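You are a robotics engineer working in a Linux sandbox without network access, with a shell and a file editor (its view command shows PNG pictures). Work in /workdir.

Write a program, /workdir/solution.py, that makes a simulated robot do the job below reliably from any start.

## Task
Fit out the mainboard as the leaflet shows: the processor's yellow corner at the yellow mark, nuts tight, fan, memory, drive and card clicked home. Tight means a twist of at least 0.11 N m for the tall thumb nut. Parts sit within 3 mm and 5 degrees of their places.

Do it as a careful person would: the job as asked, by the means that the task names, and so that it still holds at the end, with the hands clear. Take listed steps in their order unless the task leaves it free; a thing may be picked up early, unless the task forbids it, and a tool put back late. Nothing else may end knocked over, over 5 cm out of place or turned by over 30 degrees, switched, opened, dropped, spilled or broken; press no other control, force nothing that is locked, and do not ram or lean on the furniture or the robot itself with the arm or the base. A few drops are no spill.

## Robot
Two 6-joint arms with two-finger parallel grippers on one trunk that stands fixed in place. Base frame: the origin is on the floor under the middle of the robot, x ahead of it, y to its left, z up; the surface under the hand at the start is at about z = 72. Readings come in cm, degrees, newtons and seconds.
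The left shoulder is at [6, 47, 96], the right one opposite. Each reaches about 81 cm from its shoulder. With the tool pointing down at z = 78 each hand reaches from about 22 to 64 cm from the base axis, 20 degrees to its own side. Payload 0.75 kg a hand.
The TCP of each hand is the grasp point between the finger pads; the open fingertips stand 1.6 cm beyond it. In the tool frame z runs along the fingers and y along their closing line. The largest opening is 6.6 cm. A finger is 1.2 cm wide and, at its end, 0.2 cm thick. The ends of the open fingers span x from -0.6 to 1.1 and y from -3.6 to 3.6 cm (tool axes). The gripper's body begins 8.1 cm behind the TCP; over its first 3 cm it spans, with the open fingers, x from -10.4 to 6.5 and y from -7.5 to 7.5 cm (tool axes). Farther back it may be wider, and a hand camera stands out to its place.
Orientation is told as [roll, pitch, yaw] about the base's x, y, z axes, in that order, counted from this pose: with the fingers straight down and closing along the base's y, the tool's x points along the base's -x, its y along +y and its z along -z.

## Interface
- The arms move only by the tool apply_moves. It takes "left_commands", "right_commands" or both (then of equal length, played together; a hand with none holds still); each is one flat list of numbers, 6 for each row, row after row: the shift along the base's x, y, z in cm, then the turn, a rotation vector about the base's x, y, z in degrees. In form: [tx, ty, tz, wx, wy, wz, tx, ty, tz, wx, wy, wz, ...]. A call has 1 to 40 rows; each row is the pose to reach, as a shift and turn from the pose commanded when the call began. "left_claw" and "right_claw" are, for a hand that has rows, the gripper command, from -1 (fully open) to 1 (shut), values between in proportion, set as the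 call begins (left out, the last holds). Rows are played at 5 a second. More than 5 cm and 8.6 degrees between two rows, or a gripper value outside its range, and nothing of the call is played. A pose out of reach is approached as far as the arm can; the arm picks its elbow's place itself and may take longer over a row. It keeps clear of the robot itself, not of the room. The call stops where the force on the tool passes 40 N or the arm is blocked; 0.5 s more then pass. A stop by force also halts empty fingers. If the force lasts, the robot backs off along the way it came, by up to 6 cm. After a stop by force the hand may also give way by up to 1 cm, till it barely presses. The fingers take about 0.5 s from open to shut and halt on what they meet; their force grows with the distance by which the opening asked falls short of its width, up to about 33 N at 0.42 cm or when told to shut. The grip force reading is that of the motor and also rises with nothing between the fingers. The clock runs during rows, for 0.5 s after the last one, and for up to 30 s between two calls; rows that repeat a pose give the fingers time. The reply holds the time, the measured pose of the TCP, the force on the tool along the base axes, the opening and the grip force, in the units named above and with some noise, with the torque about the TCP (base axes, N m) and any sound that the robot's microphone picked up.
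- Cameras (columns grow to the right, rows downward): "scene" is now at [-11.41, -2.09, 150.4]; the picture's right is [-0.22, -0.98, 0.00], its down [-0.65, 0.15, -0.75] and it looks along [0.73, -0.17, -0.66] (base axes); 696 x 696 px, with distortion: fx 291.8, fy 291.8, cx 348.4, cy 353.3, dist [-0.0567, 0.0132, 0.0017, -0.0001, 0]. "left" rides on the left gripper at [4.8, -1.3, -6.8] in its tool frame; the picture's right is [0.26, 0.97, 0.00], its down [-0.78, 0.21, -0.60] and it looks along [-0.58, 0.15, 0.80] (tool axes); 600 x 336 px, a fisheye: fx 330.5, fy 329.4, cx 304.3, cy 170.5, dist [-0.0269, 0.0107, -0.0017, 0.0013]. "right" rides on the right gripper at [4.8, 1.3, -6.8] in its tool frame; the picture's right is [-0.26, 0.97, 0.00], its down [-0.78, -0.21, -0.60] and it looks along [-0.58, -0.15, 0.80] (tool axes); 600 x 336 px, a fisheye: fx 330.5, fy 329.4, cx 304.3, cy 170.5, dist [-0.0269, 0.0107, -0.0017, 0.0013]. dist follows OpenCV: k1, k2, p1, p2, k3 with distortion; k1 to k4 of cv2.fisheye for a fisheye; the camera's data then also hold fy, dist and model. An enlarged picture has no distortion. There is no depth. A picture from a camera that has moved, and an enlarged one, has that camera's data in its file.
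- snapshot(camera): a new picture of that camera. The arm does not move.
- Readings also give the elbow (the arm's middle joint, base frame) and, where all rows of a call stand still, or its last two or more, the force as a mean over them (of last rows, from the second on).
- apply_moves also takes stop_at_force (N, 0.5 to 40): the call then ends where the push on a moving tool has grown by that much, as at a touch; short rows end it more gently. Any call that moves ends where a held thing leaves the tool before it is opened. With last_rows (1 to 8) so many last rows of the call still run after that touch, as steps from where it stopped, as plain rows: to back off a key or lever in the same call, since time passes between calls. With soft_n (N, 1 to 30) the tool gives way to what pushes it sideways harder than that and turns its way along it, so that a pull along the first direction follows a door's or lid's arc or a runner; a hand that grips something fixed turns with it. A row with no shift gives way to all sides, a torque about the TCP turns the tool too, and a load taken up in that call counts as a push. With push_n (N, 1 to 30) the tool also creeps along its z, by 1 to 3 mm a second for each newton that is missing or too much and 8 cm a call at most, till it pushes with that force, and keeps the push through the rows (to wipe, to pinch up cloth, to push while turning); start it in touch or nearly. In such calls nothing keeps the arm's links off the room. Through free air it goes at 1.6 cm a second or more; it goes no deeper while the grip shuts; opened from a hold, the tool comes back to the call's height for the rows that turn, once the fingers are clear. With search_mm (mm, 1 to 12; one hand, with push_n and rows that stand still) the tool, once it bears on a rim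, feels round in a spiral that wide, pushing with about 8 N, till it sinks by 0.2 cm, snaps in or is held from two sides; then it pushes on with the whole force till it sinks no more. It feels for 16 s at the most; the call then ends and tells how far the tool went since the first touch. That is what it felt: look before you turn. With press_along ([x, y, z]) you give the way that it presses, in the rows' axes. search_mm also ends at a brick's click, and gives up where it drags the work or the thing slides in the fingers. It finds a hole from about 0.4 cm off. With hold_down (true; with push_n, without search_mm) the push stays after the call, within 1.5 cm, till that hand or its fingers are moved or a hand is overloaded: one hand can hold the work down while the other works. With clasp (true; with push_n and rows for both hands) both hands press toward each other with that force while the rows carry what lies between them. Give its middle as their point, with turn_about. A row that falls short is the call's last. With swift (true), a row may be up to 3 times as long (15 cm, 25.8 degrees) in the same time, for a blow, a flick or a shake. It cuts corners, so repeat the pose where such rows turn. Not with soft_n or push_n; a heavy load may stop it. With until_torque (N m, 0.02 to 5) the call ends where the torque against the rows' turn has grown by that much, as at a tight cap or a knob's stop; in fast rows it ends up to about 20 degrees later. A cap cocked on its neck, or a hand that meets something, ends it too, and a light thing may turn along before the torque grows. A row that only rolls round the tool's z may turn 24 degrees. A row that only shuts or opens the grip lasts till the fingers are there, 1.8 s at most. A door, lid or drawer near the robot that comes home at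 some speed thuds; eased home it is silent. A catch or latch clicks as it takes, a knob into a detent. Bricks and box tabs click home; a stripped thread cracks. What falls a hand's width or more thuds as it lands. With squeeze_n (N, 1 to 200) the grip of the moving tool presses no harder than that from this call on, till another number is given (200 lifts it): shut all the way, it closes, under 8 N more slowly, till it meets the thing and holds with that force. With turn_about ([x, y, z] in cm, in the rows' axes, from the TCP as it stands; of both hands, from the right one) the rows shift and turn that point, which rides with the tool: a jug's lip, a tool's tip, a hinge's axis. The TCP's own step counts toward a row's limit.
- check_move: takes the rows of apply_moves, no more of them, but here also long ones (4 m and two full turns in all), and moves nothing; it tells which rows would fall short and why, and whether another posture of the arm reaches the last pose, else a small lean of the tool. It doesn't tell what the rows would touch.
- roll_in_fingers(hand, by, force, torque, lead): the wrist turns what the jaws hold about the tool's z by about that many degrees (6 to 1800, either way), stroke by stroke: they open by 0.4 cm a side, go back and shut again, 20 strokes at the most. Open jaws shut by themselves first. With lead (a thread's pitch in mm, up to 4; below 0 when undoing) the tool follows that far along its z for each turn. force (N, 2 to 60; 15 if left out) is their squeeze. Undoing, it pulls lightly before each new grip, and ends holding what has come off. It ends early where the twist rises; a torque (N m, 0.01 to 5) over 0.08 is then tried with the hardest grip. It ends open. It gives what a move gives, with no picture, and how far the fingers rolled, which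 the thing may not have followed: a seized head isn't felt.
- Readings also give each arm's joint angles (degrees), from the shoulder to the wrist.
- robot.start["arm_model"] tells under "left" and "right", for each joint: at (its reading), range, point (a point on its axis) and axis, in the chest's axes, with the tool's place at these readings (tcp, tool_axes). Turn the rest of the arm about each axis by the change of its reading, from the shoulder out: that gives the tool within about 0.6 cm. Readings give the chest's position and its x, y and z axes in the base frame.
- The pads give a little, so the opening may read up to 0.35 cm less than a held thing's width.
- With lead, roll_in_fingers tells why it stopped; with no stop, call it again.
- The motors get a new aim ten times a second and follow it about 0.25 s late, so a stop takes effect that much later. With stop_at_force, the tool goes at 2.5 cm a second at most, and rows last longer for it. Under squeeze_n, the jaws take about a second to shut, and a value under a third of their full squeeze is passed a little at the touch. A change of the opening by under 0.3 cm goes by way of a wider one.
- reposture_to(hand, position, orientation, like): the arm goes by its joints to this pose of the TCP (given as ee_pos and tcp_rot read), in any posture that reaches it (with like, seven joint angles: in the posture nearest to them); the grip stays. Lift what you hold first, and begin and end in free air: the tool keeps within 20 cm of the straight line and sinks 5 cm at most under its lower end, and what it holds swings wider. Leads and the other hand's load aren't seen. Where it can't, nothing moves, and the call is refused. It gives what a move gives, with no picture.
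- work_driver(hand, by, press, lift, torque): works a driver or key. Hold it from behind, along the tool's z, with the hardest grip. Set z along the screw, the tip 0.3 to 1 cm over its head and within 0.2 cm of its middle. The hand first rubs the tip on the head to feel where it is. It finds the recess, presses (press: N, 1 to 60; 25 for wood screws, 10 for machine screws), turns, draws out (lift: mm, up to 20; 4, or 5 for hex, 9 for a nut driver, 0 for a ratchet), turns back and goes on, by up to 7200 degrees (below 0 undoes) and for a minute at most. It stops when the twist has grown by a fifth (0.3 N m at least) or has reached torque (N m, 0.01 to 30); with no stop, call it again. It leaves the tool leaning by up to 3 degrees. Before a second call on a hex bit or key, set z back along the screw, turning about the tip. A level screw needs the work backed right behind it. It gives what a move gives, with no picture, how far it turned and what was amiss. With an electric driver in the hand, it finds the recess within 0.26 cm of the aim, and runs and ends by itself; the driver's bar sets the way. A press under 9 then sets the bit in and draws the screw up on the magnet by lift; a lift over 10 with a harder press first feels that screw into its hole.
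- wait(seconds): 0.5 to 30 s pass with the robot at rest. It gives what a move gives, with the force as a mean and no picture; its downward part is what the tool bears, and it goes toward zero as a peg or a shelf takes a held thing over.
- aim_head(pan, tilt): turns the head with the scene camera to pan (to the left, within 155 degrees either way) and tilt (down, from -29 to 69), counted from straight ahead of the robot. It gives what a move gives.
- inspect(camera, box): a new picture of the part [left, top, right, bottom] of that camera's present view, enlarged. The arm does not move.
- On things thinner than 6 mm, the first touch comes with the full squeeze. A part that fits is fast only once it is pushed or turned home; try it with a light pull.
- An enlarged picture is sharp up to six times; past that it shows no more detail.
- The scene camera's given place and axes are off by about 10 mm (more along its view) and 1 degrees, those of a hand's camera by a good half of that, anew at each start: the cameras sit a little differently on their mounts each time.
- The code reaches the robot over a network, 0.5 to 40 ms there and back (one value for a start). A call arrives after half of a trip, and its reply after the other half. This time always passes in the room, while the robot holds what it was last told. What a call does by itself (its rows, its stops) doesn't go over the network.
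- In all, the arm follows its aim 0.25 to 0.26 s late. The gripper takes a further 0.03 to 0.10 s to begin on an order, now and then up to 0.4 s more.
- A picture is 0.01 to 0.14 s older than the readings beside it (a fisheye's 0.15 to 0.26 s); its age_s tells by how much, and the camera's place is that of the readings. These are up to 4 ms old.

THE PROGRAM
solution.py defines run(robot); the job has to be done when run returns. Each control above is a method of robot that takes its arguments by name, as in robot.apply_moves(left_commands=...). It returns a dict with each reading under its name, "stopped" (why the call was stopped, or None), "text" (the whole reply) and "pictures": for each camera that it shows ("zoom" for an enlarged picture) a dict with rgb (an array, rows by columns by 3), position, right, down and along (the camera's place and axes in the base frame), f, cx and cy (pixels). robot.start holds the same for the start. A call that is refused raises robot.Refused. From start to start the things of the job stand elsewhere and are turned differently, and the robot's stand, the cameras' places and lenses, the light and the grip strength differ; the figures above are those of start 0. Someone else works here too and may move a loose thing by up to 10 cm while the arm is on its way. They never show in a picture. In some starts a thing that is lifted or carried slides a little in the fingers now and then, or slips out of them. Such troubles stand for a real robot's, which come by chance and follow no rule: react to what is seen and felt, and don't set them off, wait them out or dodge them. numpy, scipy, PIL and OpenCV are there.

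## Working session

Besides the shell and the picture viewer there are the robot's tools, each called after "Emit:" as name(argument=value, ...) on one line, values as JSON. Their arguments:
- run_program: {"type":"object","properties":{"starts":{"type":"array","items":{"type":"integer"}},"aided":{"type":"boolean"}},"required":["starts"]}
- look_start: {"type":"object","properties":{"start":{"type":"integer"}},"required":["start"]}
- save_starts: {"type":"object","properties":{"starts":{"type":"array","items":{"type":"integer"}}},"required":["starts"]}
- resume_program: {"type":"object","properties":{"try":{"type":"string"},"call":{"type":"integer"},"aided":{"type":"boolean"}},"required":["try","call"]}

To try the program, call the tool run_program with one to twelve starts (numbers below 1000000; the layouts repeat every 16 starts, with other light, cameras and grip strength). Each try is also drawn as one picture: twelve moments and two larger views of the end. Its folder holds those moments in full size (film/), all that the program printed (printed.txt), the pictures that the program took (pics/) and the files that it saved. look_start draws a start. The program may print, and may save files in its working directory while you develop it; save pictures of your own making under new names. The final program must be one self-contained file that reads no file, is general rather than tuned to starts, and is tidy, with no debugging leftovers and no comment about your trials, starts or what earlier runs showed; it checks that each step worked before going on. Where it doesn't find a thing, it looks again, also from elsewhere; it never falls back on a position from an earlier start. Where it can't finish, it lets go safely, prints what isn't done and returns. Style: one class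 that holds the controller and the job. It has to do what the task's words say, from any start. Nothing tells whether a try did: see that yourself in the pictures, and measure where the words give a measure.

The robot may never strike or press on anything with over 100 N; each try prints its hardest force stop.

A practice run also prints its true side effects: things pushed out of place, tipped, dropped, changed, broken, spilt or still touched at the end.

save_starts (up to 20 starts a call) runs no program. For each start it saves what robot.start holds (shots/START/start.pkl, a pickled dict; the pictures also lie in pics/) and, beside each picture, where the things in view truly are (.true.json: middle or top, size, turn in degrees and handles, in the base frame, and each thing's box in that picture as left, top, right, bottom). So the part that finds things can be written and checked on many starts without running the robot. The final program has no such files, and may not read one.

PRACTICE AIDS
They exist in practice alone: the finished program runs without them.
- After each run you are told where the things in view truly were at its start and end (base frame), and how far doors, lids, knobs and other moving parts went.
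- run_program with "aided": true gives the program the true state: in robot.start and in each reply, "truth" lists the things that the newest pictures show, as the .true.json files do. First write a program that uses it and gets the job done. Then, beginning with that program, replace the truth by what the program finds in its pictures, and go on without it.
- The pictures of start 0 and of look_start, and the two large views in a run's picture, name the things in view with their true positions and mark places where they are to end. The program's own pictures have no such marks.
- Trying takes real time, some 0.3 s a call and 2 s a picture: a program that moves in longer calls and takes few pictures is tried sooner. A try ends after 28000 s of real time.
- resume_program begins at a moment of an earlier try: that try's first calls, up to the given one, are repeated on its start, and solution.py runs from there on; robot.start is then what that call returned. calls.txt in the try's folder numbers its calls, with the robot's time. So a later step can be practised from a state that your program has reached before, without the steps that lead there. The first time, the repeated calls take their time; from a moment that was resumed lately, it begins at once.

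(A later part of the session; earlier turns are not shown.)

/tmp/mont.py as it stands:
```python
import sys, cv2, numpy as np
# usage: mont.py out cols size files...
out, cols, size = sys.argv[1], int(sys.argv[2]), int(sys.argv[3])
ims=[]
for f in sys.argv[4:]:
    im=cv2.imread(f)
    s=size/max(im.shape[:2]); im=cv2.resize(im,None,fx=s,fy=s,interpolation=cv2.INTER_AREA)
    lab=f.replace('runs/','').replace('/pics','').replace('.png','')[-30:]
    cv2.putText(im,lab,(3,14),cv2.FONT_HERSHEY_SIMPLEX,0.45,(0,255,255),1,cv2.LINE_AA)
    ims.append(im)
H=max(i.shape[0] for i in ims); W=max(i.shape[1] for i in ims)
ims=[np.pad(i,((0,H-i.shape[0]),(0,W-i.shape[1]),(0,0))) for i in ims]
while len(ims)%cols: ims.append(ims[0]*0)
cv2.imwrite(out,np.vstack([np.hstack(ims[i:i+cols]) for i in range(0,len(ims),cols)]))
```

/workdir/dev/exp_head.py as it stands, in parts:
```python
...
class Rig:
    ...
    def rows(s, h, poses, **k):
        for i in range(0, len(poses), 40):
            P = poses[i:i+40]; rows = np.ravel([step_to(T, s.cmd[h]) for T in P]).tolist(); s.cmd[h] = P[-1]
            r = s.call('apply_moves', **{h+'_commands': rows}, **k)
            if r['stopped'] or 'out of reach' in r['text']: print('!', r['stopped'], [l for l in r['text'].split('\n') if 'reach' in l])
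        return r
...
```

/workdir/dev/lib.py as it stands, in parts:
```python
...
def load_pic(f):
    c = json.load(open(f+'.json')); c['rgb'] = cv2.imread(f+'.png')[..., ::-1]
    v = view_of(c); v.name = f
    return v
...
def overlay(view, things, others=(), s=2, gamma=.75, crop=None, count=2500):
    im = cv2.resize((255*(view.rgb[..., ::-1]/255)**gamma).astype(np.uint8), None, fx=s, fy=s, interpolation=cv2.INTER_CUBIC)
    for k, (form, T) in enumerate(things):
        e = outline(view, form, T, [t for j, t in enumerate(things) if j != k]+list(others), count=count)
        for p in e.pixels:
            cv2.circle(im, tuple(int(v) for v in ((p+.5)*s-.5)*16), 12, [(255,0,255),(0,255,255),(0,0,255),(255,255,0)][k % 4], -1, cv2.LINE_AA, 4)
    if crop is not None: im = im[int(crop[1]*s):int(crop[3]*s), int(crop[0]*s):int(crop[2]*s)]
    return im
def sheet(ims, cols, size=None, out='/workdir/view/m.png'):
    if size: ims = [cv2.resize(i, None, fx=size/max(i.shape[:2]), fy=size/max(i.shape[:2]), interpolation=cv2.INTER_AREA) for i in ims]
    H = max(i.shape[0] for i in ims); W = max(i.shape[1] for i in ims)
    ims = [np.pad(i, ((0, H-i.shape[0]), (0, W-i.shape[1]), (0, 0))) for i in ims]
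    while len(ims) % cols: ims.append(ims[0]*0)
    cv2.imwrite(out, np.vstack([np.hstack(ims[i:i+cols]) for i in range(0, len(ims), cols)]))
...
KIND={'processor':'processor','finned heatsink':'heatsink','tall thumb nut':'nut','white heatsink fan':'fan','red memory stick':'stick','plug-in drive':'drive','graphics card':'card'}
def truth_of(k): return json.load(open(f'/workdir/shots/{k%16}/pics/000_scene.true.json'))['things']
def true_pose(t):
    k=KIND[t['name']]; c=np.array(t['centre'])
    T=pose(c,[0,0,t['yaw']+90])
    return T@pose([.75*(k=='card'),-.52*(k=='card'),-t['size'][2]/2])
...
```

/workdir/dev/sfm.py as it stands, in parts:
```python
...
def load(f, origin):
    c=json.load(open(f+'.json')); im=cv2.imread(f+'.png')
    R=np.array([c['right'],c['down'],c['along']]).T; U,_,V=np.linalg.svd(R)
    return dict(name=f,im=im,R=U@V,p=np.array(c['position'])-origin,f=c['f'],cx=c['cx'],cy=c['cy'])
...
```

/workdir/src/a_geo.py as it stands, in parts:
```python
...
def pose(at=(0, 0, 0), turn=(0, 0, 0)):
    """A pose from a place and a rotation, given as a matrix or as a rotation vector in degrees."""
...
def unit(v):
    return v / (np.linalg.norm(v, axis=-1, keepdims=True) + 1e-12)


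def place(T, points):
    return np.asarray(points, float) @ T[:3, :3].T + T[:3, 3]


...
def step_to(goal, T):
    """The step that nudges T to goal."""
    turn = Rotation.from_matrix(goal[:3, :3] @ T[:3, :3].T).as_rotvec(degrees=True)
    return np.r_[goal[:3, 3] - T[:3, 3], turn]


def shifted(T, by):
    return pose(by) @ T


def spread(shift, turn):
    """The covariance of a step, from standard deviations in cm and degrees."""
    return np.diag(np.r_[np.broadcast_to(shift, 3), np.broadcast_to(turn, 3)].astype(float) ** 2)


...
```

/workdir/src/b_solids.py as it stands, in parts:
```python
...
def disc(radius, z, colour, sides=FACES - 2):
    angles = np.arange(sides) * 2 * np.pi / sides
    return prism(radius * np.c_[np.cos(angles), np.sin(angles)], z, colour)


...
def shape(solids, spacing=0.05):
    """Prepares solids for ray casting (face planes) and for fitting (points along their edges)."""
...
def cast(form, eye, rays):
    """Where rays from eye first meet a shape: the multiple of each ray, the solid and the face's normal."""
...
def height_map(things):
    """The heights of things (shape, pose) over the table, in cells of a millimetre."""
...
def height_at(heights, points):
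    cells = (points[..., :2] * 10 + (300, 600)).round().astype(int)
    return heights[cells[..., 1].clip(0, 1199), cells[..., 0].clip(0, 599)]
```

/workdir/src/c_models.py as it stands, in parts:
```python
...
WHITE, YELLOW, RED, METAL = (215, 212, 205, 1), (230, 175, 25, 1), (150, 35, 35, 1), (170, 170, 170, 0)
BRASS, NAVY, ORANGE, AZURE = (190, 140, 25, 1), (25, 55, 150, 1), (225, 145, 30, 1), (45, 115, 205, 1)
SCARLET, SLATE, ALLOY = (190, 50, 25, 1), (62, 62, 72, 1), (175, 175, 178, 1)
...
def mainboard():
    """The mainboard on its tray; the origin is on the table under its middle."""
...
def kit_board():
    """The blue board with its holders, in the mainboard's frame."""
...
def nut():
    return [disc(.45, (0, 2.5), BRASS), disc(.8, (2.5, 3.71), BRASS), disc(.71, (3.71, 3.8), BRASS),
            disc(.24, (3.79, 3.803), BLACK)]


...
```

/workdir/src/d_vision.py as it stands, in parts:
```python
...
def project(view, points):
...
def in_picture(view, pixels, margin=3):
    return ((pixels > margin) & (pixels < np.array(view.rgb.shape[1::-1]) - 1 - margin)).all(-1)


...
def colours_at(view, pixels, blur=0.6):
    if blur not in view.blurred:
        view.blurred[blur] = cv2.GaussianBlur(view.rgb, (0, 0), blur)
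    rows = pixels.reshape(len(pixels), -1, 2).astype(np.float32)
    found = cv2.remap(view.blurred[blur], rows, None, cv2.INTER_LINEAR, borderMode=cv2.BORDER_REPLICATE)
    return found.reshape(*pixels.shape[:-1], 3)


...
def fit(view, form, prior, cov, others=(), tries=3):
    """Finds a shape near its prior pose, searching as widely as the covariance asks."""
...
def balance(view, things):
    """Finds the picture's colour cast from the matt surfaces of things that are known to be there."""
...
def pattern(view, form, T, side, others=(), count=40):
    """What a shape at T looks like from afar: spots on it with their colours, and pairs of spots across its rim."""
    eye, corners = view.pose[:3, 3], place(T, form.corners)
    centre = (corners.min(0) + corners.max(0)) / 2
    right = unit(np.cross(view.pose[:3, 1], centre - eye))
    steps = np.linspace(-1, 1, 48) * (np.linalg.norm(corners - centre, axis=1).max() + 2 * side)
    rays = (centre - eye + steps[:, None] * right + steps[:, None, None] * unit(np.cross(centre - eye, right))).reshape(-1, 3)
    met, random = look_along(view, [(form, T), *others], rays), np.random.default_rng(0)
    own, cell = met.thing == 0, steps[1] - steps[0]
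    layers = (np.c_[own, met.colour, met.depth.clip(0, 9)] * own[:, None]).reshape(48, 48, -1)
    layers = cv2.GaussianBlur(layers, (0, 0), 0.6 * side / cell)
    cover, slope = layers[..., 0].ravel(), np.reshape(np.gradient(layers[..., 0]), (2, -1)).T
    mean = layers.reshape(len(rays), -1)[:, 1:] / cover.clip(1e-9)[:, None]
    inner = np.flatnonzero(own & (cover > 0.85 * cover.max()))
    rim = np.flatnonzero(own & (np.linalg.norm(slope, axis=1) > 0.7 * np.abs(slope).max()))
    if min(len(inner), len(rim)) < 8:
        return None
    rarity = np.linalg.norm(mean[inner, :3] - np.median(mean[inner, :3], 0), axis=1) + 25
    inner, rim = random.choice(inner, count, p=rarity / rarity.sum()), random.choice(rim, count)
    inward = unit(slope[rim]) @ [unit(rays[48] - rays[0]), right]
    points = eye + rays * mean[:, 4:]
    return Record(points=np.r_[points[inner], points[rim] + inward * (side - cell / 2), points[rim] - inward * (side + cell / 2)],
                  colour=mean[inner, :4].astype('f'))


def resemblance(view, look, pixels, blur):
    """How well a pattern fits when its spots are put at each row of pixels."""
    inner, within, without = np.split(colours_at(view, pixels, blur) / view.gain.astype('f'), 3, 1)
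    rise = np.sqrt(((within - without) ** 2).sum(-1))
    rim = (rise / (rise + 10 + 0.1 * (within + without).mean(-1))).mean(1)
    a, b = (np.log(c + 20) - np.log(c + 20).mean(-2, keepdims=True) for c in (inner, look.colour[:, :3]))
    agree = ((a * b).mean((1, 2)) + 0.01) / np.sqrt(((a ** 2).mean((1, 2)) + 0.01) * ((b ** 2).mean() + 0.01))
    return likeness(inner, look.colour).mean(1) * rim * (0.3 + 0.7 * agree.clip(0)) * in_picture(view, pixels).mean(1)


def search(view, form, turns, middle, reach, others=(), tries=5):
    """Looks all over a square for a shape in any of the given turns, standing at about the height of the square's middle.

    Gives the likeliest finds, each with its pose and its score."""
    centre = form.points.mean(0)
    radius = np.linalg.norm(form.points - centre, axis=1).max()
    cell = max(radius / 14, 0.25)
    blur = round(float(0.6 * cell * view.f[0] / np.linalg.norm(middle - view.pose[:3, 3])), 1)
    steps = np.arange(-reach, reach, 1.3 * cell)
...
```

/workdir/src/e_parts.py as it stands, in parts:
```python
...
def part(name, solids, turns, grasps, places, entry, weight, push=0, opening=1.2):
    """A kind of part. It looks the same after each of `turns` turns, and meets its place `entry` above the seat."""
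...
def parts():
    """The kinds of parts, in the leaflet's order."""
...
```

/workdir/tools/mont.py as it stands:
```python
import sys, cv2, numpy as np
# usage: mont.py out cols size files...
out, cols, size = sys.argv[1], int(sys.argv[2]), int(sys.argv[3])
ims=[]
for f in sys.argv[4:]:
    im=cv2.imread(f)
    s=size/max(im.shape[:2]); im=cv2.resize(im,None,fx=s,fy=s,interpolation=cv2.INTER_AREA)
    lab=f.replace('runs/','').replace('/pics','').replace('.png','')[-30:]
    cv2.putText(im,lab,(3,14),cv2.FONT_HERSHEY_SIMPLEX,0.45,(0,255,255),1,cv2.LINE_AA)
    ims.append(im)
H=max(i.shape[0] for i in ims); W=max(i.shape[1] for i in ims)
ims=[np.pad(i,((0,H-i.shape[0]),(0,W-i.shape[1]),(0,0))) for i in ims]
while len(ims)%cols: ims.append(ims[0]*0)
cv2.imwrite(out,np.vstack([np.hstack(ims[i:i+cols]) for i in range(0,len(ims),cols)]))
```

```bash
cd /workdir; cat > dev/t26.py <<'E'
exec(open('/workdir/dev/lib.py').read())
BENCH=shape(mainboard()+kit_board()); SV=pickle.load(open('/workdir/dev/survey.pkl','rb')); K={k.name:k for k in parts()}
I=np.eye(4); LY={'nut':[82*Y],'stick':[90*X,-90*X],'drive':[90*Y],'card':[-90*Y,90*Y]}
names=sys.argv[1].split(','); ims=[]
for k in (map(int,sys.argv[2:]) if sys.argv[2:] else range(16,32)):
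    Z3,B=SV[k]; V=[load_pic(z) for z in Z3]
    for v in V: v.pose=inv(B)@v.pose; balance(v,[(BENCH,I)])
    b=[t for t in truth_of(k) if t['name']=='test mainboard'][0]['centre']
    for n in names:
        kind=K[n]; side=1 if n in('processor','heatsink','nut','fan') else 2; v=V[side]; t0=time.time()
        turns=[(I,360/len(kind.turns))]+[(pose(turn=t),360) for t in LY.get(n,[])]
        F=search(v,kind.form,turns,np.array([-3,[0,29,-29][side],1.2]),20,[(BENCH,shifted(I,-1.5*Z))][:0],tries=len(kind.places)+3)
        C=np.array([np.array(t['centre'])-[b[0],b[1],72] for t in truth_of(k) if KIND.get(t['name'])==n]); mid=(kind.form.low.min(0)+kind.form.high.max(0))/2
        s=''
        for f in F:
            c=place(f.pose,mid); ray=unit(c-v.pose[:3,3]); d=C-c; d=np.linalg.norm(d-np.outer(d@ray,ray),axis=1).min()
            s+=f' | {"*" if d<.5 else " "}{f.rank} c{f.coarse:.2f} s{f.score:.2f} u{f.support:.2f} t{np.arccos(f.pose[2,2])/DEG:.0f}'
        print(k,n[:5],s,round(time.time()-t0,1),flush=True)
        P_=place(F[0].pose,mid); 
        im=overlay(v,[(kind.form,f.pose) for f in F[:len(kind.places)]],s=1,count=300)
        ims.append(im if len(kind.places)>1 else im[tuple(slice(max(0,int(a)-150),int(a)+150) for a in project(v,P_)[::-1])])
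sheet(ims,8 if len(ims)>16 else 4,size=450 if len(ims)<=16 else 230,out=f'/workdir/view/d_{names[0]}.png')
E
export OMP_NUM_THREADS=1 OPENBLAS_NUM_THREADS=1
(python3 dev/t26.py heatsink,fan,processor > /tmp/a.txt &  python3 dev/t26.py card > /tmp/b.txt; wait); sort -k2,2 -s /tmp/a.txt; cat /tmp/b.txt
```

```text
16 fan  | *1 c0.32 s0.39 u0.93 t0 | *0 c0.41 s0.39 u0.93 t0 |  2 c0.17 s0.06 u0.51 t20 |  3 c0.16 s0.03 u0.68 t2 2.8
17 fan  | *1 c0.27 s0.30 u0.85 t0 | *0 c0.31 s0.30 u0.85 t0 |  2 c0.23 s0.07 u0.45 t21 |  3 c0.20 s0.02 u0.53 t3 2.6
18 fan  | *0 c0.42 s0.35 u0.92 t0 | *1 c0.35 s0.34 u0.92 t0 |  3 c0.20 s0.04 u0.47 t8 |  2 c0.22 s0.03 u0.32 t13 2.8
19 fan  | *1 c0.37 s0.32 u0.88 t0 | *0 c0.38 s0.32 u0.88 t0 |  3 c0.19 s0.08 u0.57 t16 |  2 c0.22 s0.02 u0.52 t14 2.8
20 fan  | *0 c0.41 s0.36 u0.93 t0 | *1 c0.27 s0.12 u0.62 t0 |  3 c0.20 s0.04 u0.60 t14 |  2 c0.20 s0.04 u0.49 t14 2.9
21 fan  | *1 c0.25 s0.35 u0.92 t0 | *0 c0.38 s0.34 u0.93 t0 |  3 c0.18 s0.05 u0.67 t19 |  2 c0.20 s0.01 u0.31 t14 2.6
22 fan  | *0 c0.37 s0.38 u0.91 t0 | *1 c0.28 s0.38 u0.91 t0 |  3 c0.20 s0.07 u0.45 t15 |  2 c0.20 s0.05 u0.49 t6 2.6
23 fan  | *1 c0.25 s0.26 u0.86 t0 | *0 c0.34 s0.26 u0.86 t0 |  2 c0.18 s0.03 u0.50 t6 |  3 c0.17 s0.02 u0.27 t3 2.8
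24 fan  | *1 c0.33 s0.36 u0.93 t0 | *0 c0.39 s0.36 u0.92 t0 |  3 c0.19 s0.05 u0.66 t7 |  2 c0.19 s0.03 u0.55 t5 2.6
25 fan  | *0 c0.47 s0.39 u0.92 t1 | *1 c0.39 s0.38 u0.92 t1 |  2 c0.22 s0.06 u0.47 t17 |  3 c0.21 s0.04 u0.49 t4 2.4
26 fan  | *1 c0.37 s0.38 u0.91 t0 | *0 c0.43 s0.37 u0.91 t0 |  3 c0.22 s0.05 u0.46 t9 |  2 c0.22 s0.04 u0.38 t16 2.5
27 fan  | *0 c0.40 s0.34 u0.92 t0 |  2 c0.20 s0.05 u0.71 t14 |  3 c0.20 s0.03 u0.63 t14 |  1 c0.22 s0.01 u0.27 t20 2.6
28 fan  | *0 c0.40 s0.36 u0.93 t0 | *1 c0.30 s0.11 u0.60 t0 |  2 c0.19 s0.03 u0.58 t8 |  3 c0.19 s0.02 u0.29 t18 2.6
29 fan  | *1 c0.37 s0.32 u0.90 t0 | *0 c0.42 s0.32 u0.89 t0 |  3 c0.18 s0.02 u0.48 t16 |  2 c0.18 s0.01 u0.21 t4 2.7
30 fan  | *0 c0.44 s0.36 u0.93 t0 | *1 c0.21 s0.09 u0.62 t0 |  2 c0.18 s0.06 u0.71 t5 |  3 c0.16 s0.03 u0.26 t12 2.6
31 fan  | *1 c0.31 s0.34 u0.86 t0 | *0 c0.43 s0.33 u0.86 t0 |  2 c0.24 s0.04 u0.60 t5 |  3 c0.21 s0.03 u0.58 t12 2.7
16 heats  | *0 c0.46 s0.41 u0.80 t0 | *1 c0.43 s0.40 u0.80 t0 | *2 c0.39 s0.17 u0.57 t2 | *3 c0.30 s0.10 u0.47 t13 2.5
17 heats  | *0 c0.50 s0.40 u0.79 t1 | *1 c0.37 s0.16 u0.59 t10 |  2 c0.35 s0.09 u0.50 t4 |  3 c0.28 s0.08 u0.52 t4 2.4
18 heats  | *0 c0.47 s0.41 u0.85 t1 | *3 c0.27 s0.26 u0.67 t7 | *1 c0.39 s0.15 u0.57 t10 |  2 c0.29 s0.11 u0.51 t16 2.4
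19 heats  | *0 c0.41 s0.38 u0.78 t14 | *2 c0.30 s0.14 u0.58 t15 |  1 c0.32 s0.04 u0.35 t17 |  3 c0.26 s0.04 u0.31 t12 2.3
20 heats  | *0 c0.45 s0.38 u0.83 t9 | *1 c0.31 s0.15 u0.61 t9 |  2 c0.31 s0.07 u0.42 t3 |  3 c0.29 s0.05 u0.40 t3 2.7
21 heats  | *0 c0.48 s0.41 u0.83 t1 | *1 c0.34 s0.15 u0.60 t0 |  2 c0.27 s0.08 u0.52 t17 |  3 c0.26 s0.05 u0.32 t1 2.2
22 heats  | *0 c0.40 s0.44 u0.82 t16 |  2 c0.34 s0.08 u0.56 t5 |  3 c0.31 s0.04 u0.48 t25 |  1 c0.35 s0.04 u0.33 t6 2.3
23 heats  | *0 c0.40 s0.37 u0.84 t12 | *3 c0.26 s0.22 u0.67 t13 |  1 c0.30 s0.03 u0.35 t16 |  2 c0.28 s0.02 u0.34 t5 2.4
24 heats  | *0 c0.44 s0.44 u0.81 t13 | *2 c0.27 s0.42 u0.81 t13 | *1 c0.38 s0.13 u0.49 t15 |  3 c0.25 s0.04 u0.31 t17 2.6
25 heats  | *0 c0.53 s0.41 u0.77 t1 | *1 c0.37 s0.14 u0.53 t4 |  3 c0.31 s0.09 u0.53 t5 |  2 c0.32 s0.05 u0.69 t18 2.2
26 heats  | *0 c0.50 s0.47 u0.86 t0 | *2 c0.36 s0.16 u0.58 t5 |  1 c0.38 s0.09 u0.54 t7 |  3 c0.32 s0.06 u0.52 t22 2.2
27 heats  | *1 c0.39 s0.42 u0.80 t12 | *2 c0.37 s0.34 u0.75 t13 | *0 c0.40 s0.17 u0.55 t10 |  3 c0.27 s0.07 u0.53 t12 2.3
28 heats  | *0 c0.52 s0.50 u0.90 t1 | *1 c0.34 s0.11 u0.61 t24 | *2 c0.31 s0.10 u0.47 t3 |  3 c0.30 s0.06 u0.31 t9 2.2
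29 heats  | *0 c0.53 s0.36 u0.85 t7 | *1 c0.35 s0.11 u0.50 t6 |  3 c0.24 s0.05 u0.41 t11 |  2 c0.25 s0.04 u0.38 t28 2.4
30 heats  | *0 c0.51 s0.44 u0.83 t1 |  1 c0.34 s0.08 u0.36 t10 |  3 c0.33 s0.05 u0.32 t14 |  2 c0.33 s0.05 u0.39 t24 2.3
31 heats  | *0 c0.46 s0.35 u0.80 t9 | *1 c0.40 s0.12 u0.50 t10 |  2 c0.31 s0.03 u0.19 t6 |  3 c0.28 s0.02 u0.27 t5 2.2
16 proce  | *0 c0.48 s0.33 u0.84 t1 |  1 c0.33 s0.05 u0.50 t4 |  2 c0.25 s0.05 u0.52 t17 |  3 c0.24 s0.03 u0.40 t5 6.7
17 proce  | *0 c0.45 s0.25 u0.80 t1 |  2 c0.28 s0.05 u0.50 t13 |  3 c0.25 s0.04 u0.45 t9 |  1 c0.29 s0.03 u0.50 t5 5.6
18 proce  | *0 c0.60 s0.35 u0.86 t1 |  1 c0.30 s0.06 u0.60 t15 |  3 c0.28 s0.06 u0.50 t23 |  2 c0.29 s0.03 u0.41 t11 6.8
19 proce  | *0 c0.52 s0.30 u0.79 t1 |  1 c0.33 s0.08 u0.58 t4 |  2 c0.28 s0.04 u0.49 t9 |  3 c0.26 s0.02 u0.42 t13 6.8
20 proce  | *0 c0.60 s0.34 u0.86 t1 |  3 c0.26 s0.04 u0.45 t8 |  1 c0.32 s0.04 u0.54 t2 |  2 c0.27 s0.04 u0.49 t17 6.7
21 proce  | *0 c0.55 s0.35 u0.83 t1 |  2 c0.26 s0.06 u0.53 t19 |  1 c0.30 s0.04 u0.55 t25 |  3 c0.26 s0.02 u0.32 t14 5.9
22 proce  | *0 c0.52 s0.27 u0.81 t1 |  1 c0.35 s0.05 u0.51 t5 |  3 c0.28 s0.04 u0.47 t22 |  2 c0.29 s0.03 u0.51 t7 7.0
23 proce  | *0 c0.42 s0.25 u0.81 t1 |  1 c0.28 s0.05 u0.52 t15 |  3 c0.26 s0.05 u0.59 t4 |  2 c0.26 s0.04 u0.47 t18 6.3
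24 proce  | *0 c0.44 s0.39 u0.89 t1 |  1 c0.28 s0.07 u0.56 t8 |  2 c0.25 s0.05 u0.54 t22 |  3 c0.21 s0.05 u0.44 t6 6.4
25 proce  | *0 c0.50 s0.34 u0.85 t0 |  2 c0.28 s0.04 u0.49 t1 |  1 c0.28 s0.03 u0.35 t6 |  3 c0.27 s0.03 u0.35 t9 5.9
26 proce  | *0 c0.57 s0.39 u0.87 t1 |  2 c0.30 s0.07 u0.58 t2 |  3 c0.29 s0.04 u0.48 t28 |  1 c0.30 s0.02 u0.32 t23 5.5
27 proce  | *0 c0.50 s0.34 u0.87 t1 |  3 c0.27 s0.06 u0.54 t8 |  1 c0.28 s0.05 u0.50 t16 |  2 c0.27 s0.03 u0.46 t15 6.0
28 proce  | *0 c0.46 s0.26 u0.81 t1 |  2 c0.26 s0.05 u0.56 t3 |  1 c0.30 s0.05 u0.52 t6 |  3 c0.24 s0.03 u0.39 t20 6.0
29 proce  | *0 c0.52 s0.27 u0.82 t1 |  1 c0.27 s0.05 u0.59 t21 |  2 c0.23 s0.02 u0.33 t1 |  3 c0.22 s0.02 u0.37 t27 6.2
30 proce  | *0 c0.46 s0.38 u0.87 t0 | *3 c0.22 s0.29 u0.82 t0 |  2 c0.25 s0.05 u0.57 t3 |  1 c0.27 s0.05 u0.54 t9 6.0
31 proce  | *0 c0.59 s0.36 u0.83 t1 |  1 c0.31 s0.06 u0.54 t8 |  3 c0.29 s0.04 u0.47 t14 |  2 c0.30 s0.03 u0.37 t9 5.8
16 card  | *0 c0.38 s0.29 u0.78 t1 | *1 c0.36 s0.14 u0.61 t12 |  3 c0.31 s0.07 u0.52 t75 |  2 c0.34 s0.07 u0.43 t94 5.3
17 card  | *1 c0.51 s0.35 u0.79 t90 | *0 c0.51 s0.23 u0.67 t87 |  2 c0.45 s0.08 u0.45 t87 |  3 c0.37 s0.05 u0.42 t90 5.6
18 card  | *2 c0.37 s0.30 u0.87 t107 |  3 c0.37 s0.11 u0.38 t87 |  0 c0.39 s0.07 u0.42 t92 |  1 c0.38 s0.06 u0.41 t101 5.0
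19 card  | *1 c0.40 s0.30 u0.78 t0 | *0 c0.43 s0.15 u0.60 t11 |  3 c0.31 s0.05 u0.37 t92 |  2 c0.36 s0.04 u0.43 t84 5.1
20 card  | *2 c0.34 s0.35 u0.84 t0 | *0 c0.42 s0.14 u0.60 t11 |  3 c0.32 s0.07 u0.35 t86 |  1 c0.37 s0.05 u0.29 t76 5.8
21 card  | *0 c0.50 s0.32 u0.81 t0 |  1 c0.37 s0.19 u0.56 t4 |  2 c0.36 s0.06 u0.39 t94 |  3 c0.29 s0.03 u0.47 t99 5.3
22 card  | *0 c0.49 s0.28 u0.75 t7 |  1 c0.36 s0.10 u0.48 t105 |  2 c0.35 s0.07 u0.50 t81 |  3 c0.29 s0.02 u0.21 t76 5.0
23 card  | *1 c0.34 s0.27 u0.89 t75 |  3 c0.28 s0.11 u0.52 t100 |  0 c0.36 s0.05 u0.40 t105 |  2 c0.29 s0.04 u0.43 t106 5.9
24 card  | *2 c0.33 s0.27 u0.82 t117 |  3 c0.32 s0.11 u0.50 t77 |  1 c0.35 s0.07 u0.52 t80 |  0 c0.35 s0.03 u0.41 t106 6.0
25 card  | *0 c0.57 s0.34 u0.76 t85 | *1 c0.45 s0.28 u0.77 t94 |  3 c0.36 s0.07 u0.46 t80 |  2 c0.37 s0.05 u0.46 t74 6.5
26 card  | *0 c0.56 s0.33 u0.76 t84 |  1 c0.37 s0.11 u0.44 t91 | *3 c0.34 s0.09 u0.41 t103 |  2 c0.34 s0.06 u0.39 t74 5.9
27 card  |  3 c0.32 s0.09 u0.45 t71 |  0 c0.37 s0.07 u0.47 t81 |  1 c0.35 s0.05 u0.43 t85 |  2 c0.32 s0.05 u0.30 t96 4.8
28 card  | *1 c0.36 s0.32 u0.81 t1 | *0 c0.39 s0.17 u0.61 t12 |  3 c0.34 s0.06 u0.48 t76 |  2 c0.35 s0.03 u0.21 t82 5.0
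29 card  | *0 c0.34 s0.32 u0.85 t0 |  3 c0.32 s0.13 u0.57 t8 |  2 c0.32 s0.09 u0.37 t89 |  1 c0.33 s0.06 u0.43 t92 5.2
30 card  | *2 c0.38 s0.29 u0.83 t90 | *0 c0.40 s0.17 u0.69 t88 |  3 c0.35 s0.05 u0.49 t83 |  1 c0.39 s0.03 u0.54 t83 5.0
31 card  | *1 c0.36 s0.28 u0.75 t0 | *0 c0.38 s0.12 u0.59 t11 |  2 c0.35 s0.05 u0.38 t90 |  3 c0.35 s0.04 u0.34 t85 5.4
```

```bash
cd /workdir; python3 - <<'E'
s=open('src/d_vision.py').read()
s=s[:s.index('def search')]
s+='''def painted(view, things):
    """A copy of a view with the given things painted over."""
    view = Record(**vars(view) | dict(rgb=view.rgb.copy(), blurred={}))
    for corners in (place(T, corners) for form, T in things for corners in form.solids):
        hull = cv2.convexHull(project(view, corners).clip(-9999, 9999).round().astype(np.int32))
        cv2.fillConvexPoly(view.rgb, hull, (view.gain * BLUE[:3]).tolist())
    return view


def judge(view, form, guess, cell, others):
    """Fits a shape near a level guess, as level or as tilted, and scores how well it looks the part."""
    finds = []
    for tilt, favour in ((0.3, 1.1), (9, 1)):
        found = fit(view, form, guess, spread(1.5 * cell, (tilt, tilt, 5)), others)
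        look = pattern(view, form, found.pose, cell / 2, others, 150)
        found.score = favour * found.support * resemblance(view, look, project(view, look.points)[None])[0] if look else 0
        finds.append(found)
    return max(finds, key=lambda found: found.score)


def search(view, form, turns, period, middle, reach, others=()):
    """Looks all over a square for a shape in any of the turns and at any yaw, at about the height of the square's middle."""
    centre = form.points.mean(0)
    radius = np.linalg.norm(form.points - centre, axis=1).max()
    cell = max(radius / 14, 0.25)
    steps = np.arange(-reach, reach, 1.3 * cell)
    spots = middle + np.stack(np.meshgrid(steps, steps, 0), -1).reshape(-1, 3)
    spots = spots[in_picture(view, project(view, spots))]
    pixels = project(view, spots)
    slopes = np.stack([project(view, spots + axis) - pixels for axis in (X, Y, Z)], 1)
    poses, values, bare = [], [], painted(view, others)
    for turn in turns if len(spots) else []:
        for yaw in np.linspace(0, period, int(period * DEG * radius / cell / 2.2) + 1, endpoint=False):
            T = pose(turn=yaw * Z) @ pose(turn=turn)
            T[:3, 3] = -(place(T, centre) * [1, 1, 0] + place(T, form.corners).min(0) * Z)
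            look = pattern(view, form, shifted(T, middle), cell)
            poses.append(T)
            values.append(resemblance(bare, look, (pixels[:, None] + (look.points - middle) @ slopes).astype('f')))
    values, best = np.array(values), Record(score=0)
    for tried in range(12):
        if best.score > (0.3 if tried < 4 else 0.24) or values.max(initial=0) < 0.2:
            break
        t, s = np.unravel_index(values.argmax(), values.shape)
        alike = np.array([np.linalg.norm(step_to(T, poses[t])[3:]) < 25 for T in poses])
        values[np.ix_(alike, np.linalg.norm(spots - spots[s], axis=1) < 0.4 * radius)] = 0
        best = max(best, judge(view, form, shifted(poses[t], spots[s]), cell, others), key=lambda found: found.score)
        best.tried = getattr(best, 'tried', tried)  #DEV
    return best
'''
s=s.replace("def resemblance(view, look, pixels, blur):","def resemblance(view, look, pixels):").replace("colours_at(view, pixels, blur) / view.gain.astype('f'), 3, 1)","colours_at(view, pixels, look.blur) / view.gain.astype('f'), 3, 1)")
s=s.replace("colour=mean[inner, :4].astype('f'))","colour=mean[inner, :4].astype('f'), blur=round(0.6 * side * view.f[0] / np.linalg.norm(centre - eye), 1))")
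open('src/d_vision.py','w').write(s)
s=open('src/b_solids.py').read()
s+='''

def lower_along(form, T, ray, heights):
    """T moved along a ray to the nearest place where the shape rests on the heights."""
    corners = place(T, form.corners)
    low, high = corners.min(0), corners.max(0)
    eye = (low + high) / 2 - 500 * Z
    rays = np.stack(np.meshgrid(*(np.arange(a, b, 0.15) for a, b in zip(low[:2], high[:2])), low[2]), -1).reshape(-1, 3) - eye
    depth = cast(form, place(inv(T), eye), rays @ T[:3, :3]).depth
    under = eye + (rays * depth.clip(0, 9)[:, None])[np.isfinite(depth)]
    moves = np.arange(low[2] - 12, low[2] + 0.3, 0.03)[:, None] * ray / -ray[2]
    points = under + moves[:, None]
    free = np.percentile(points[..., 2] - height_at(heights, points), 1, axis=1) > 0
    return shifted(T, min(moves[:-1][free[:-1] & ~free[1:]], key=np.linalg.norm, default=np.zeros(3)))
'''
open('src/b_solids.py','w').write(s)
E
cat > dev/t26.py <<'E'
exec(open('/workdir/dev/lib.py').read())
BENCH=shape(mainboard()+kit_board()); SV=pickle.load(open('/workdir/dev/survey.pkl','rb')); K={k.name:k for k in parts()}
I=np.eye(4); LY={'nut':[82*Y],'stick':[90*X,-90*X],'drive':[90*Y],'card':[-90*Y,90*Y]}; ims=[]; found={}
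for k in map(int,sys.argv[2:]):
    Z3,B=SV[k]; V=[load_pic(z) for z in Z3]
    for v in V: v.pose=inv(B)@v.pose; balance(v,[(BENCH,I)])
    b=[t for t in truth_of(k) if t['name']=='test mainboard'][0]['centre']; got=[]; s=''; t0=time.time()
    for n,kind in K.items():
      for _ in kind.places:
        side=1 if n in('processor','heatsink','nut','fan') else 2; v=V[side]
        for st,(turns,period) in enumerate([([0*Z],360/len(kind.turns)),(LY.get(n,[]),360)]):
            f=search(v,kind.form,turns,period,np.array([-3,[0,29,-29][side],1.2]),20,got)
            if f.score>.22: break
        else: s+=f' | {n} NONE {f.score:.2f}'; continue
        mid=(kind.form.low.min(0)+kind.form.high.max(0))/2
        T=lower_along(kind.form,f.pose,place(f.pose,mid)-v.pose[:3,3],height_map([(BENCH,I)]+got)); got.append((kind.form,T))
        C=np.array([np.array(t['centre'])-[b[0],b[1],72] for t in truth_of(k) if KIND.get(t['name'])==n])
        d=C-place(T,mid); d=d[np.linalg.norm(d,axis=1).argmin()]
        s+=f' | {n[:2]}{st}.{f.tried} {f.score:.2f} t{np.arccos(f.pose[2,2])/DEG:.0f} e{np.hypot(*d[:2]):.1f},{d[2]:.1f}'
    print(k,s,round(time.time()-t0),flush=True)
    ims+=[overlay(v,got,s=1,count=300) for v in V[1:]]
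sheet(ims,4,size=450,out=f'/workdir/view/d_{sys.argv[1]}.png')
E
export OMP_NUM_THREADS=1 OPENBLAS_NUM_THREADS=1
(python3 dev/t26.py a 16 17 18 19 20 21 22 23 > /tmp/a.txt &  python3 dev/t26.py b 24 25 26 27 28 29 30 31 > /tmp/b.txt; wait); cat /tmp/a.txt /tmp/b.txt
```

```text
16  | pr0.0 0.38 t0 e0.0,-0.1 | he0.0 0.45 t0 e0.0,-0.1 | nu0.1 0.29 t0 e0.0,-0.0 | nu0.0 0.27 t0 e0.0,-0.0 | nu0.0 0.25 t0 e0.0,-0.0 | nu0.0 0.24 t0 e0.0,-0.0 | fa0.0 0.44 t0 e0.1,-0.1 | st0.0 0.37 t1 e0.6,-0.7 | st0.0 0.38 t1 e0.6,-0.7 | dr0.0 0.40 t0 e0.7,-0.7 | ca0.0 0.32 t0 e1.2,-1.2 25
17  | pr0.1 0.32 t0 e0.0,-0.1 | he0.0 0.45 t0 e0.0,-0.1 | nut NONE 0.00 | nut NONE 0.00 | nut NONE 0.00 | nut NONE 0.00 | fa0.0 0.33 t0 e0.1,-0.1 | st0.0 0.30 t5 e0.5,-0.7 | st0.0 0.32 t4 e0.4,-0.7 | dr0.0 0.42 t0 e0.6,-0.7 | ca1.0 0.40 t90 e0.1,0.0 39
18  | pr0.0 0.40 t0 e0.0,-0.1 | he0.0 0.46 t0 e0.0,-0.1 | nu0.0 0.31 t0 e0.0,-0.0 | nu0.0 0.25 t0 e0.0,-0.0 | nu0.1 0.24 t0 e0.0,-0.0 | nut NONE 0.00 | fa0.0 0.38 t0 e0.1,-0.1 | st0.0 0.38 t1 e0.5,-0.7 | st0.0 0.40 t1 e0.5,-0.7 | dr0.0 0.44 t0 e0.6,-0.7 | ca1.2 0.27 t117 e0.5,-0.3 31
19  | pr0.0 0.32 t0 e0.0,-0.1 | he0.0 0.37 t14 e0.1,-0.1 | nu0.0 0.32 t0 e0.0,-0.0 | nut NONE 0.00 | nut NONE 0.00 | nut NONE 0.00 | fa0.0 0.35 t0 e0.1,-0.1 | st0.1 0.35 t3 e0.4,-0.7 | st0.0 0.33 t1 e0.5,-0.7 | dr0.0 0.42 t0 e0.5,-0.7 | ca0.1 0.35 t0 e1.0,-1.2 35
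20  | pr0.0 0.39 t0 e0.0,-0.1 | he0.0 0.38 t9 e0.2,-0.2 | nu0.0 0.27 t0 e0.0,-0.0 | nu0.0 0.26 t0 e0.0,-0.0 | nu0.0 0.22 t0 e0.0,-0.0 | nut NONE 0.00 | fa0.0 0.42 t0 e0.1,-0.1 | st0.0 0.38 t1 e0.5,-0.7 | st0.0 0.39 t1 e0.5,-0.7 | dr0.0 0.45 t0 e0.6,-0.7 | ca0.1 0.39 t0 e1.1,-1.2 28
21  | pr0.0 0.39 t0 e0.0,-0.1 | he0.0 0.46 t0 e0.0,-0.1 | nu0.1 0.30 t0 e0.0,-0.0 | nu0.0 0.28 t0 e0.0,-0.0 | nu0.0 0.25 t0 e0.0,-0.0 | nu0.0 0.22 t0 e0.0,-0.0 | fa0.0 0.38 t0 e0.1,-0.1 | st0.0 0.37 t1 e0.5,-0.7 | st0.0 0.39 t1 e0.5,-0.7 | dr0.0 0.43 t0 e0.6,-0.7 | ca0.0 0.34 t0 e0.1,-0.0 22
22  | pr0.0 0.31 t0 e0.0,-0.1 | he0.0 0.42 t15 e0.1,-0.2 | nut NONE 0.00 | nut NONE 0.00 | nut NONE 0.00 | nut NONE 0.00 | fa0.0 0.40 t0 e0.1,-0.1 | st0.1 0.33 t3 e0.4,-0.7 | st0.0 0.26 t1 e0.5,-0.7 | dr0.0 0.36 t0 e0.6,-0.7 | ca0.0 0.35 t1 e0.1,-0.0 37
23  | pr0.1 0.33 t0 e0.0,-0.1 | he0.0 0.36 t12 e0.1,-0.0 | nut NONE 0.00 | nut NONE 0.00 | nut NONE 0.00 | nut NONE 0.00 | fa0.0 0.30 t0 e0.1,-0.1 | st0.1 0.32 t1 e0.5,-0.7 | st0.0 0.30 t1 e0.5,-0.7 | dr0.0 0.41 t0 e0.6,-0.7 | ca1.1 0.28 t75 e0.1,0.1 40
24  | pr0.0 0.41 t0 e0.0,-0.1 | he0.0 0.41 t13 e0.2,-0.2 | nu0.0 0.24 t0 e0.0,-0.0 | nut NONE 0.00 | nut NONE 0.00 | nut NONE 0.00 | fa0.0 0.39 t0 e0.1,-0.1 | st0.0 0.33 t2 e0.5,-0.7 | st0.0 0.39 t1 e0.5,-0.7 | dr0.0 0.46 t0 e0.6,-0.7 | ca1.2 0.27 t117 e0.3,0.0 41
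25  | pr0.0 0.39 t0 e0.0,-0.1 | he0.0 0.45 t0 e0.0,-0.1 | nut NONE 0.00 | nut NONE 0.00 | nut NONE 0.00 | nut NONE 0.00 | fa0.0 0.43 t0 e0.0,-0.1 | st0.0 0.37 t4 e0.4,-0.7 | st0.0 0.41 t2 e0.4,-0.7 | dr0.0 0.44 t0 e0.5,-0.7 | ca1.0 0.36 t89 e0.2,-0.0 43
26  | pr0.0 0.42 t0 e0.0,-0.1 | he0.0 0.52 t0 e0.0,-0.1 | nu0.2 0.27 t0 e0.1,-0.0 | nu0.0 0.23 t0 e0.0,-0.0 | nut NONE 0.00 | nut NONE 0.00 | fa0.0 0.41 t0 e0.1,-0.1 | st0.0 0.40 t1 e0.5,-0.7 | st0.0 0.38 t1 e0.5,-0.7 | dr0.0 0.43 t0 e0.6,-0.7 | ca1.0 0.40 t90 e0.2,0.0 34
27  | pr0.0 0.37 t0 e0.0,-0.1 | he0.1 0.43 t12 e0.0,-0.1 | nu0.0 0.22 t0 e0.0,-0.0 | nut NONE 0.00 | nut NONE 0.00 | nut NONE 0.00 | fa0.0 0.36 t0 e0.1,-0.1 | st0.0 0.32 t1 e0.6,-0.7 | st0.0 0.34 t1 e0.5,-0.7 | dr0.0 0.45 t0 e0.6,-0.7 | card NONE 0.13 45
28  | pr0.1 0.36 t0 e0.0,-0.1 | he0.0 0.53 t1 e0.0,-0.1 | nut NONE 0.00 | nut NONE 0.00 | nut NONE 0.00 | nut NONE 0.00 | fa0.0 0.39 t0 e0.0,-0.1 | st0.0 0.36 t1 e0.6,-0.7 | st0.0 0.36 t4 e0.5,-0.7 | dr0.1 0.28 t0 e0.7,-0.7 | ca0.1 0.35 t0 e1.2,-1.2 39
29  | pr0.0 0.32 t0 e0.0,-0.1 | he0.0 0.45 t0 e0.0,-0.1 | nu0.0 0.29 t0 e0.0,-0.0 | nu0.0 0.29 t0 e0.0,-0.0 | nu0.0 0.23 t0 e0.1,-0.0 | nut NONE 0.00 | fa0.0 0.35 t0 e0.1,-0.1 | st0.0 0.32 t1 e0.5,-0.7 | st0.0 0.35 t1 e0.6,-0.7 | dr0.0 0.41 t0 e0.6,-0.7 | ca0.0 0.35 t0 e1.1,-1.2 24
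30  | pr0.0 0.41 t0 e0.0,-0.1 | he0.0 0.47 t0 e0.0,-0.1 | nu0.1 0.25 t0 e0.0,-0.0 | nut NONE 0.00 | nut NONE 0.00 | nut NONE 0.00 | fa0.0 0.42 t0 e0.1,-0.1 | st0.0 0.34 t4 e0.5,-0.7 | st0.0 0.37 t4 e0.5,-0.7 | dr0.0 0.43 t0 e0.6,-0.7 | ca1.1 0.31 t90 e0.1,0.0 37
31  | pr0.0 0.40 t0 e0.0,-0.1 | he0.0 0.35 t9 e0.3,-0.2 | nut NONE 0.00 | nut NONE 0.00 | nut NONE 0.00 | nut NONE 0.00 | fa0.0 0.37 t0 e0.1,-0.1 | st0.1 0.37 t1 e0.5,-0.7 | st0.0 0.35 t1 e0.5,-0.7 | dr0.0 0.43 t0 e0.6,-0.7 | ca0.1 0.32 t0 e1.1,-1.2 39
```

```bash
cd /workdir; cat > dev/t27.py <<'E'
exec(open('/workdir/dev/lib.py').read())
BENCH=shape(mainboard()+kit_board()); SV=pickle.load(open('/workdir/dev/survey.pkl','rb')); K={k.name:k for k in parts()}; I=np.eye(4); ims=[]
for k in range(16,32):
    Z3,B=SV[k]; v=load_pic(Z3[1]); v.pose=inv(B)@v.pose; balance(v,[(BENCH,I)])
    b=[t for t in truth_of(k) if t['name']=='test mainboard'][0]['centre']; rows=[]
    for t in truth_of(k):
        if KIND.get(t['name'])!='nut': continue
        T=inv(pose((b[0],b[1],72)))@true_pose(t); d=unit((v.pose[:3,3]-T[:3,3])*[1,1,0]); o=T[:3,3]
        pts=np.array([o+3.8*Z+.5*d,o+3.1*Z+.8*d,o+1.2*Z+.45*d]); rows.append((colours_at(v,project(v,pts),1.5)/v.gain).ravel())
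        c=project(v,o+2*Z).astype(int); ims.append(np.pad(v.rgb[...,::-1].astype(np.uint8),((50,50),(50,50),(0,0)))[c[1]:c[1]+100,c[0]:c[0]+100])
    print(k,v.gain,np.median(rows,0).round())
sheet(ims,16,size=110)
E
python3 dev/t27.py
```

```text
16 [0.97 0.81 0.7 ] [176. 153.  53.  87.  77.  30.  69.  61.  19.]
17 [1.4  1.18 0.99] [179. 167.  66.  80.  73.  33.  50.  48.  20.]
18 [1.07 0.96 0.9 ] [170. 147.  55.  84.  75.  31.  68.  61.  23.]
19 [1.08 0.88 0.69] [189. 168.  62.  75.  71.  28.  54.  49.  15.]
20 [1.08 0.97 0.89] [189. 164.  63.  89.  77.  32.  64.  57.  21.]
21 [1.07 0.94 0.82] [185. 161.  61. 108.  89.  35.  86.  70.  23.]
22 [1.19 1.03 0.9 ] [210. 221. 129.  85.  75.  37.  54.  48.  21.]
23 [1.56 1.38 1.21] [161. 166.  76.  83.  76.  34.  72.  64.  28.]
24 [1.17 1.02 0.9 ] [192. 169.  66.  77.  70.  31.  50.  47.  19.]
25 [0.94 0.8  0.71] [226. 199.  77.  82.  73.  33.  59.  57.  25.]
26 [0.96 0.85 0.75] [210. 184.  72.  90.  78.  32.  62.  55.  18.]
27 [1.25 1.1  0.93] [170. 148.  57.  63.  61.  28.  43.  45.  18.]
28 [1.08 0.95 0.84] [220. 205.  92. 109.  91.  42.  77.  64.  24.]
29 [1.18 1.1  0.99] [175. 152.  59.  82.  72.  30.  71.  64.  24.]
30 [0.95 0.87 0.76] [207. 181.  69.  75.  69.  31.  50.  49.  18.]
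31 [0.99 1.   0.97] [172. 147.  56.  57.  55.  25.  42.  44.  18.]
```

View /workdir/view/m.png

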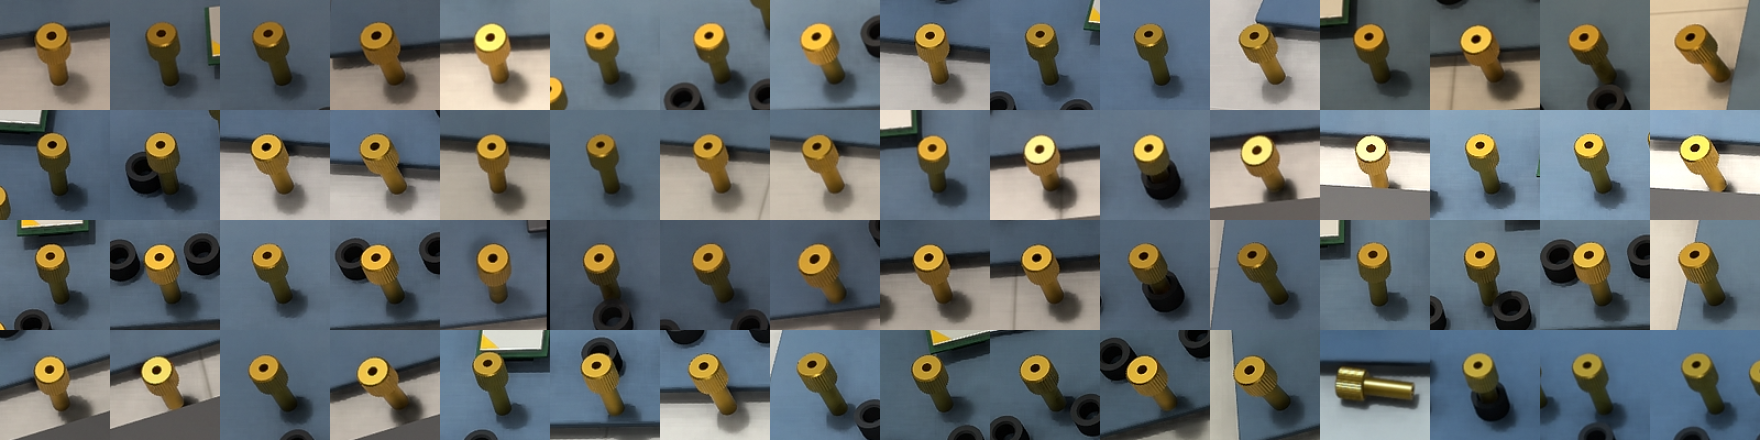

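```bash
cd /workdir; python3 - <<'E'
s=open('src/c_models.py').read()
s=s.replace("BRASS, NAVY, ORANGE, AZURE = (190, 140, 25, 1)","BRASS, NAVY, ORANGE, AZURE = (185, 160, 55, 1)")
s=s.replace("disc(.45, (0, 2.5), BRASS), disc(.8, (2.5, 3.71), BRASS)","disc(.45, (0, 2.5), (115, 100, 35, 1)), disc(.8, (2.5, 3.71), (140, 122, 45, 1))")
open('src/c_models.py','w').write(s)
E
grep -n -A3 "def nut" src/c_models.py
python3 tools/mont.py view/m.png 3 600 runs/027_start18/pics/008_zoom.png runs/028_start27/pics/008_zoom.png runs/028_start24/pics/008_zoom.png runs/028_start30/pics/008_zoom.png runs/028_start25/pics/008_zoom.png runs/027_start17/pics/008_zoom.png
```

```text
79:def nut():
80-    return [disc(.45, (0, 2.5), (115, 100, 35, 1)), disc(.8, (2.5, 3.71), (140, 122, 45, 1)), disc(.71, (3.71, 3.8), BRASS),
81-            disc(.24, (3.79, 3.803), BLACK)]
82-
```

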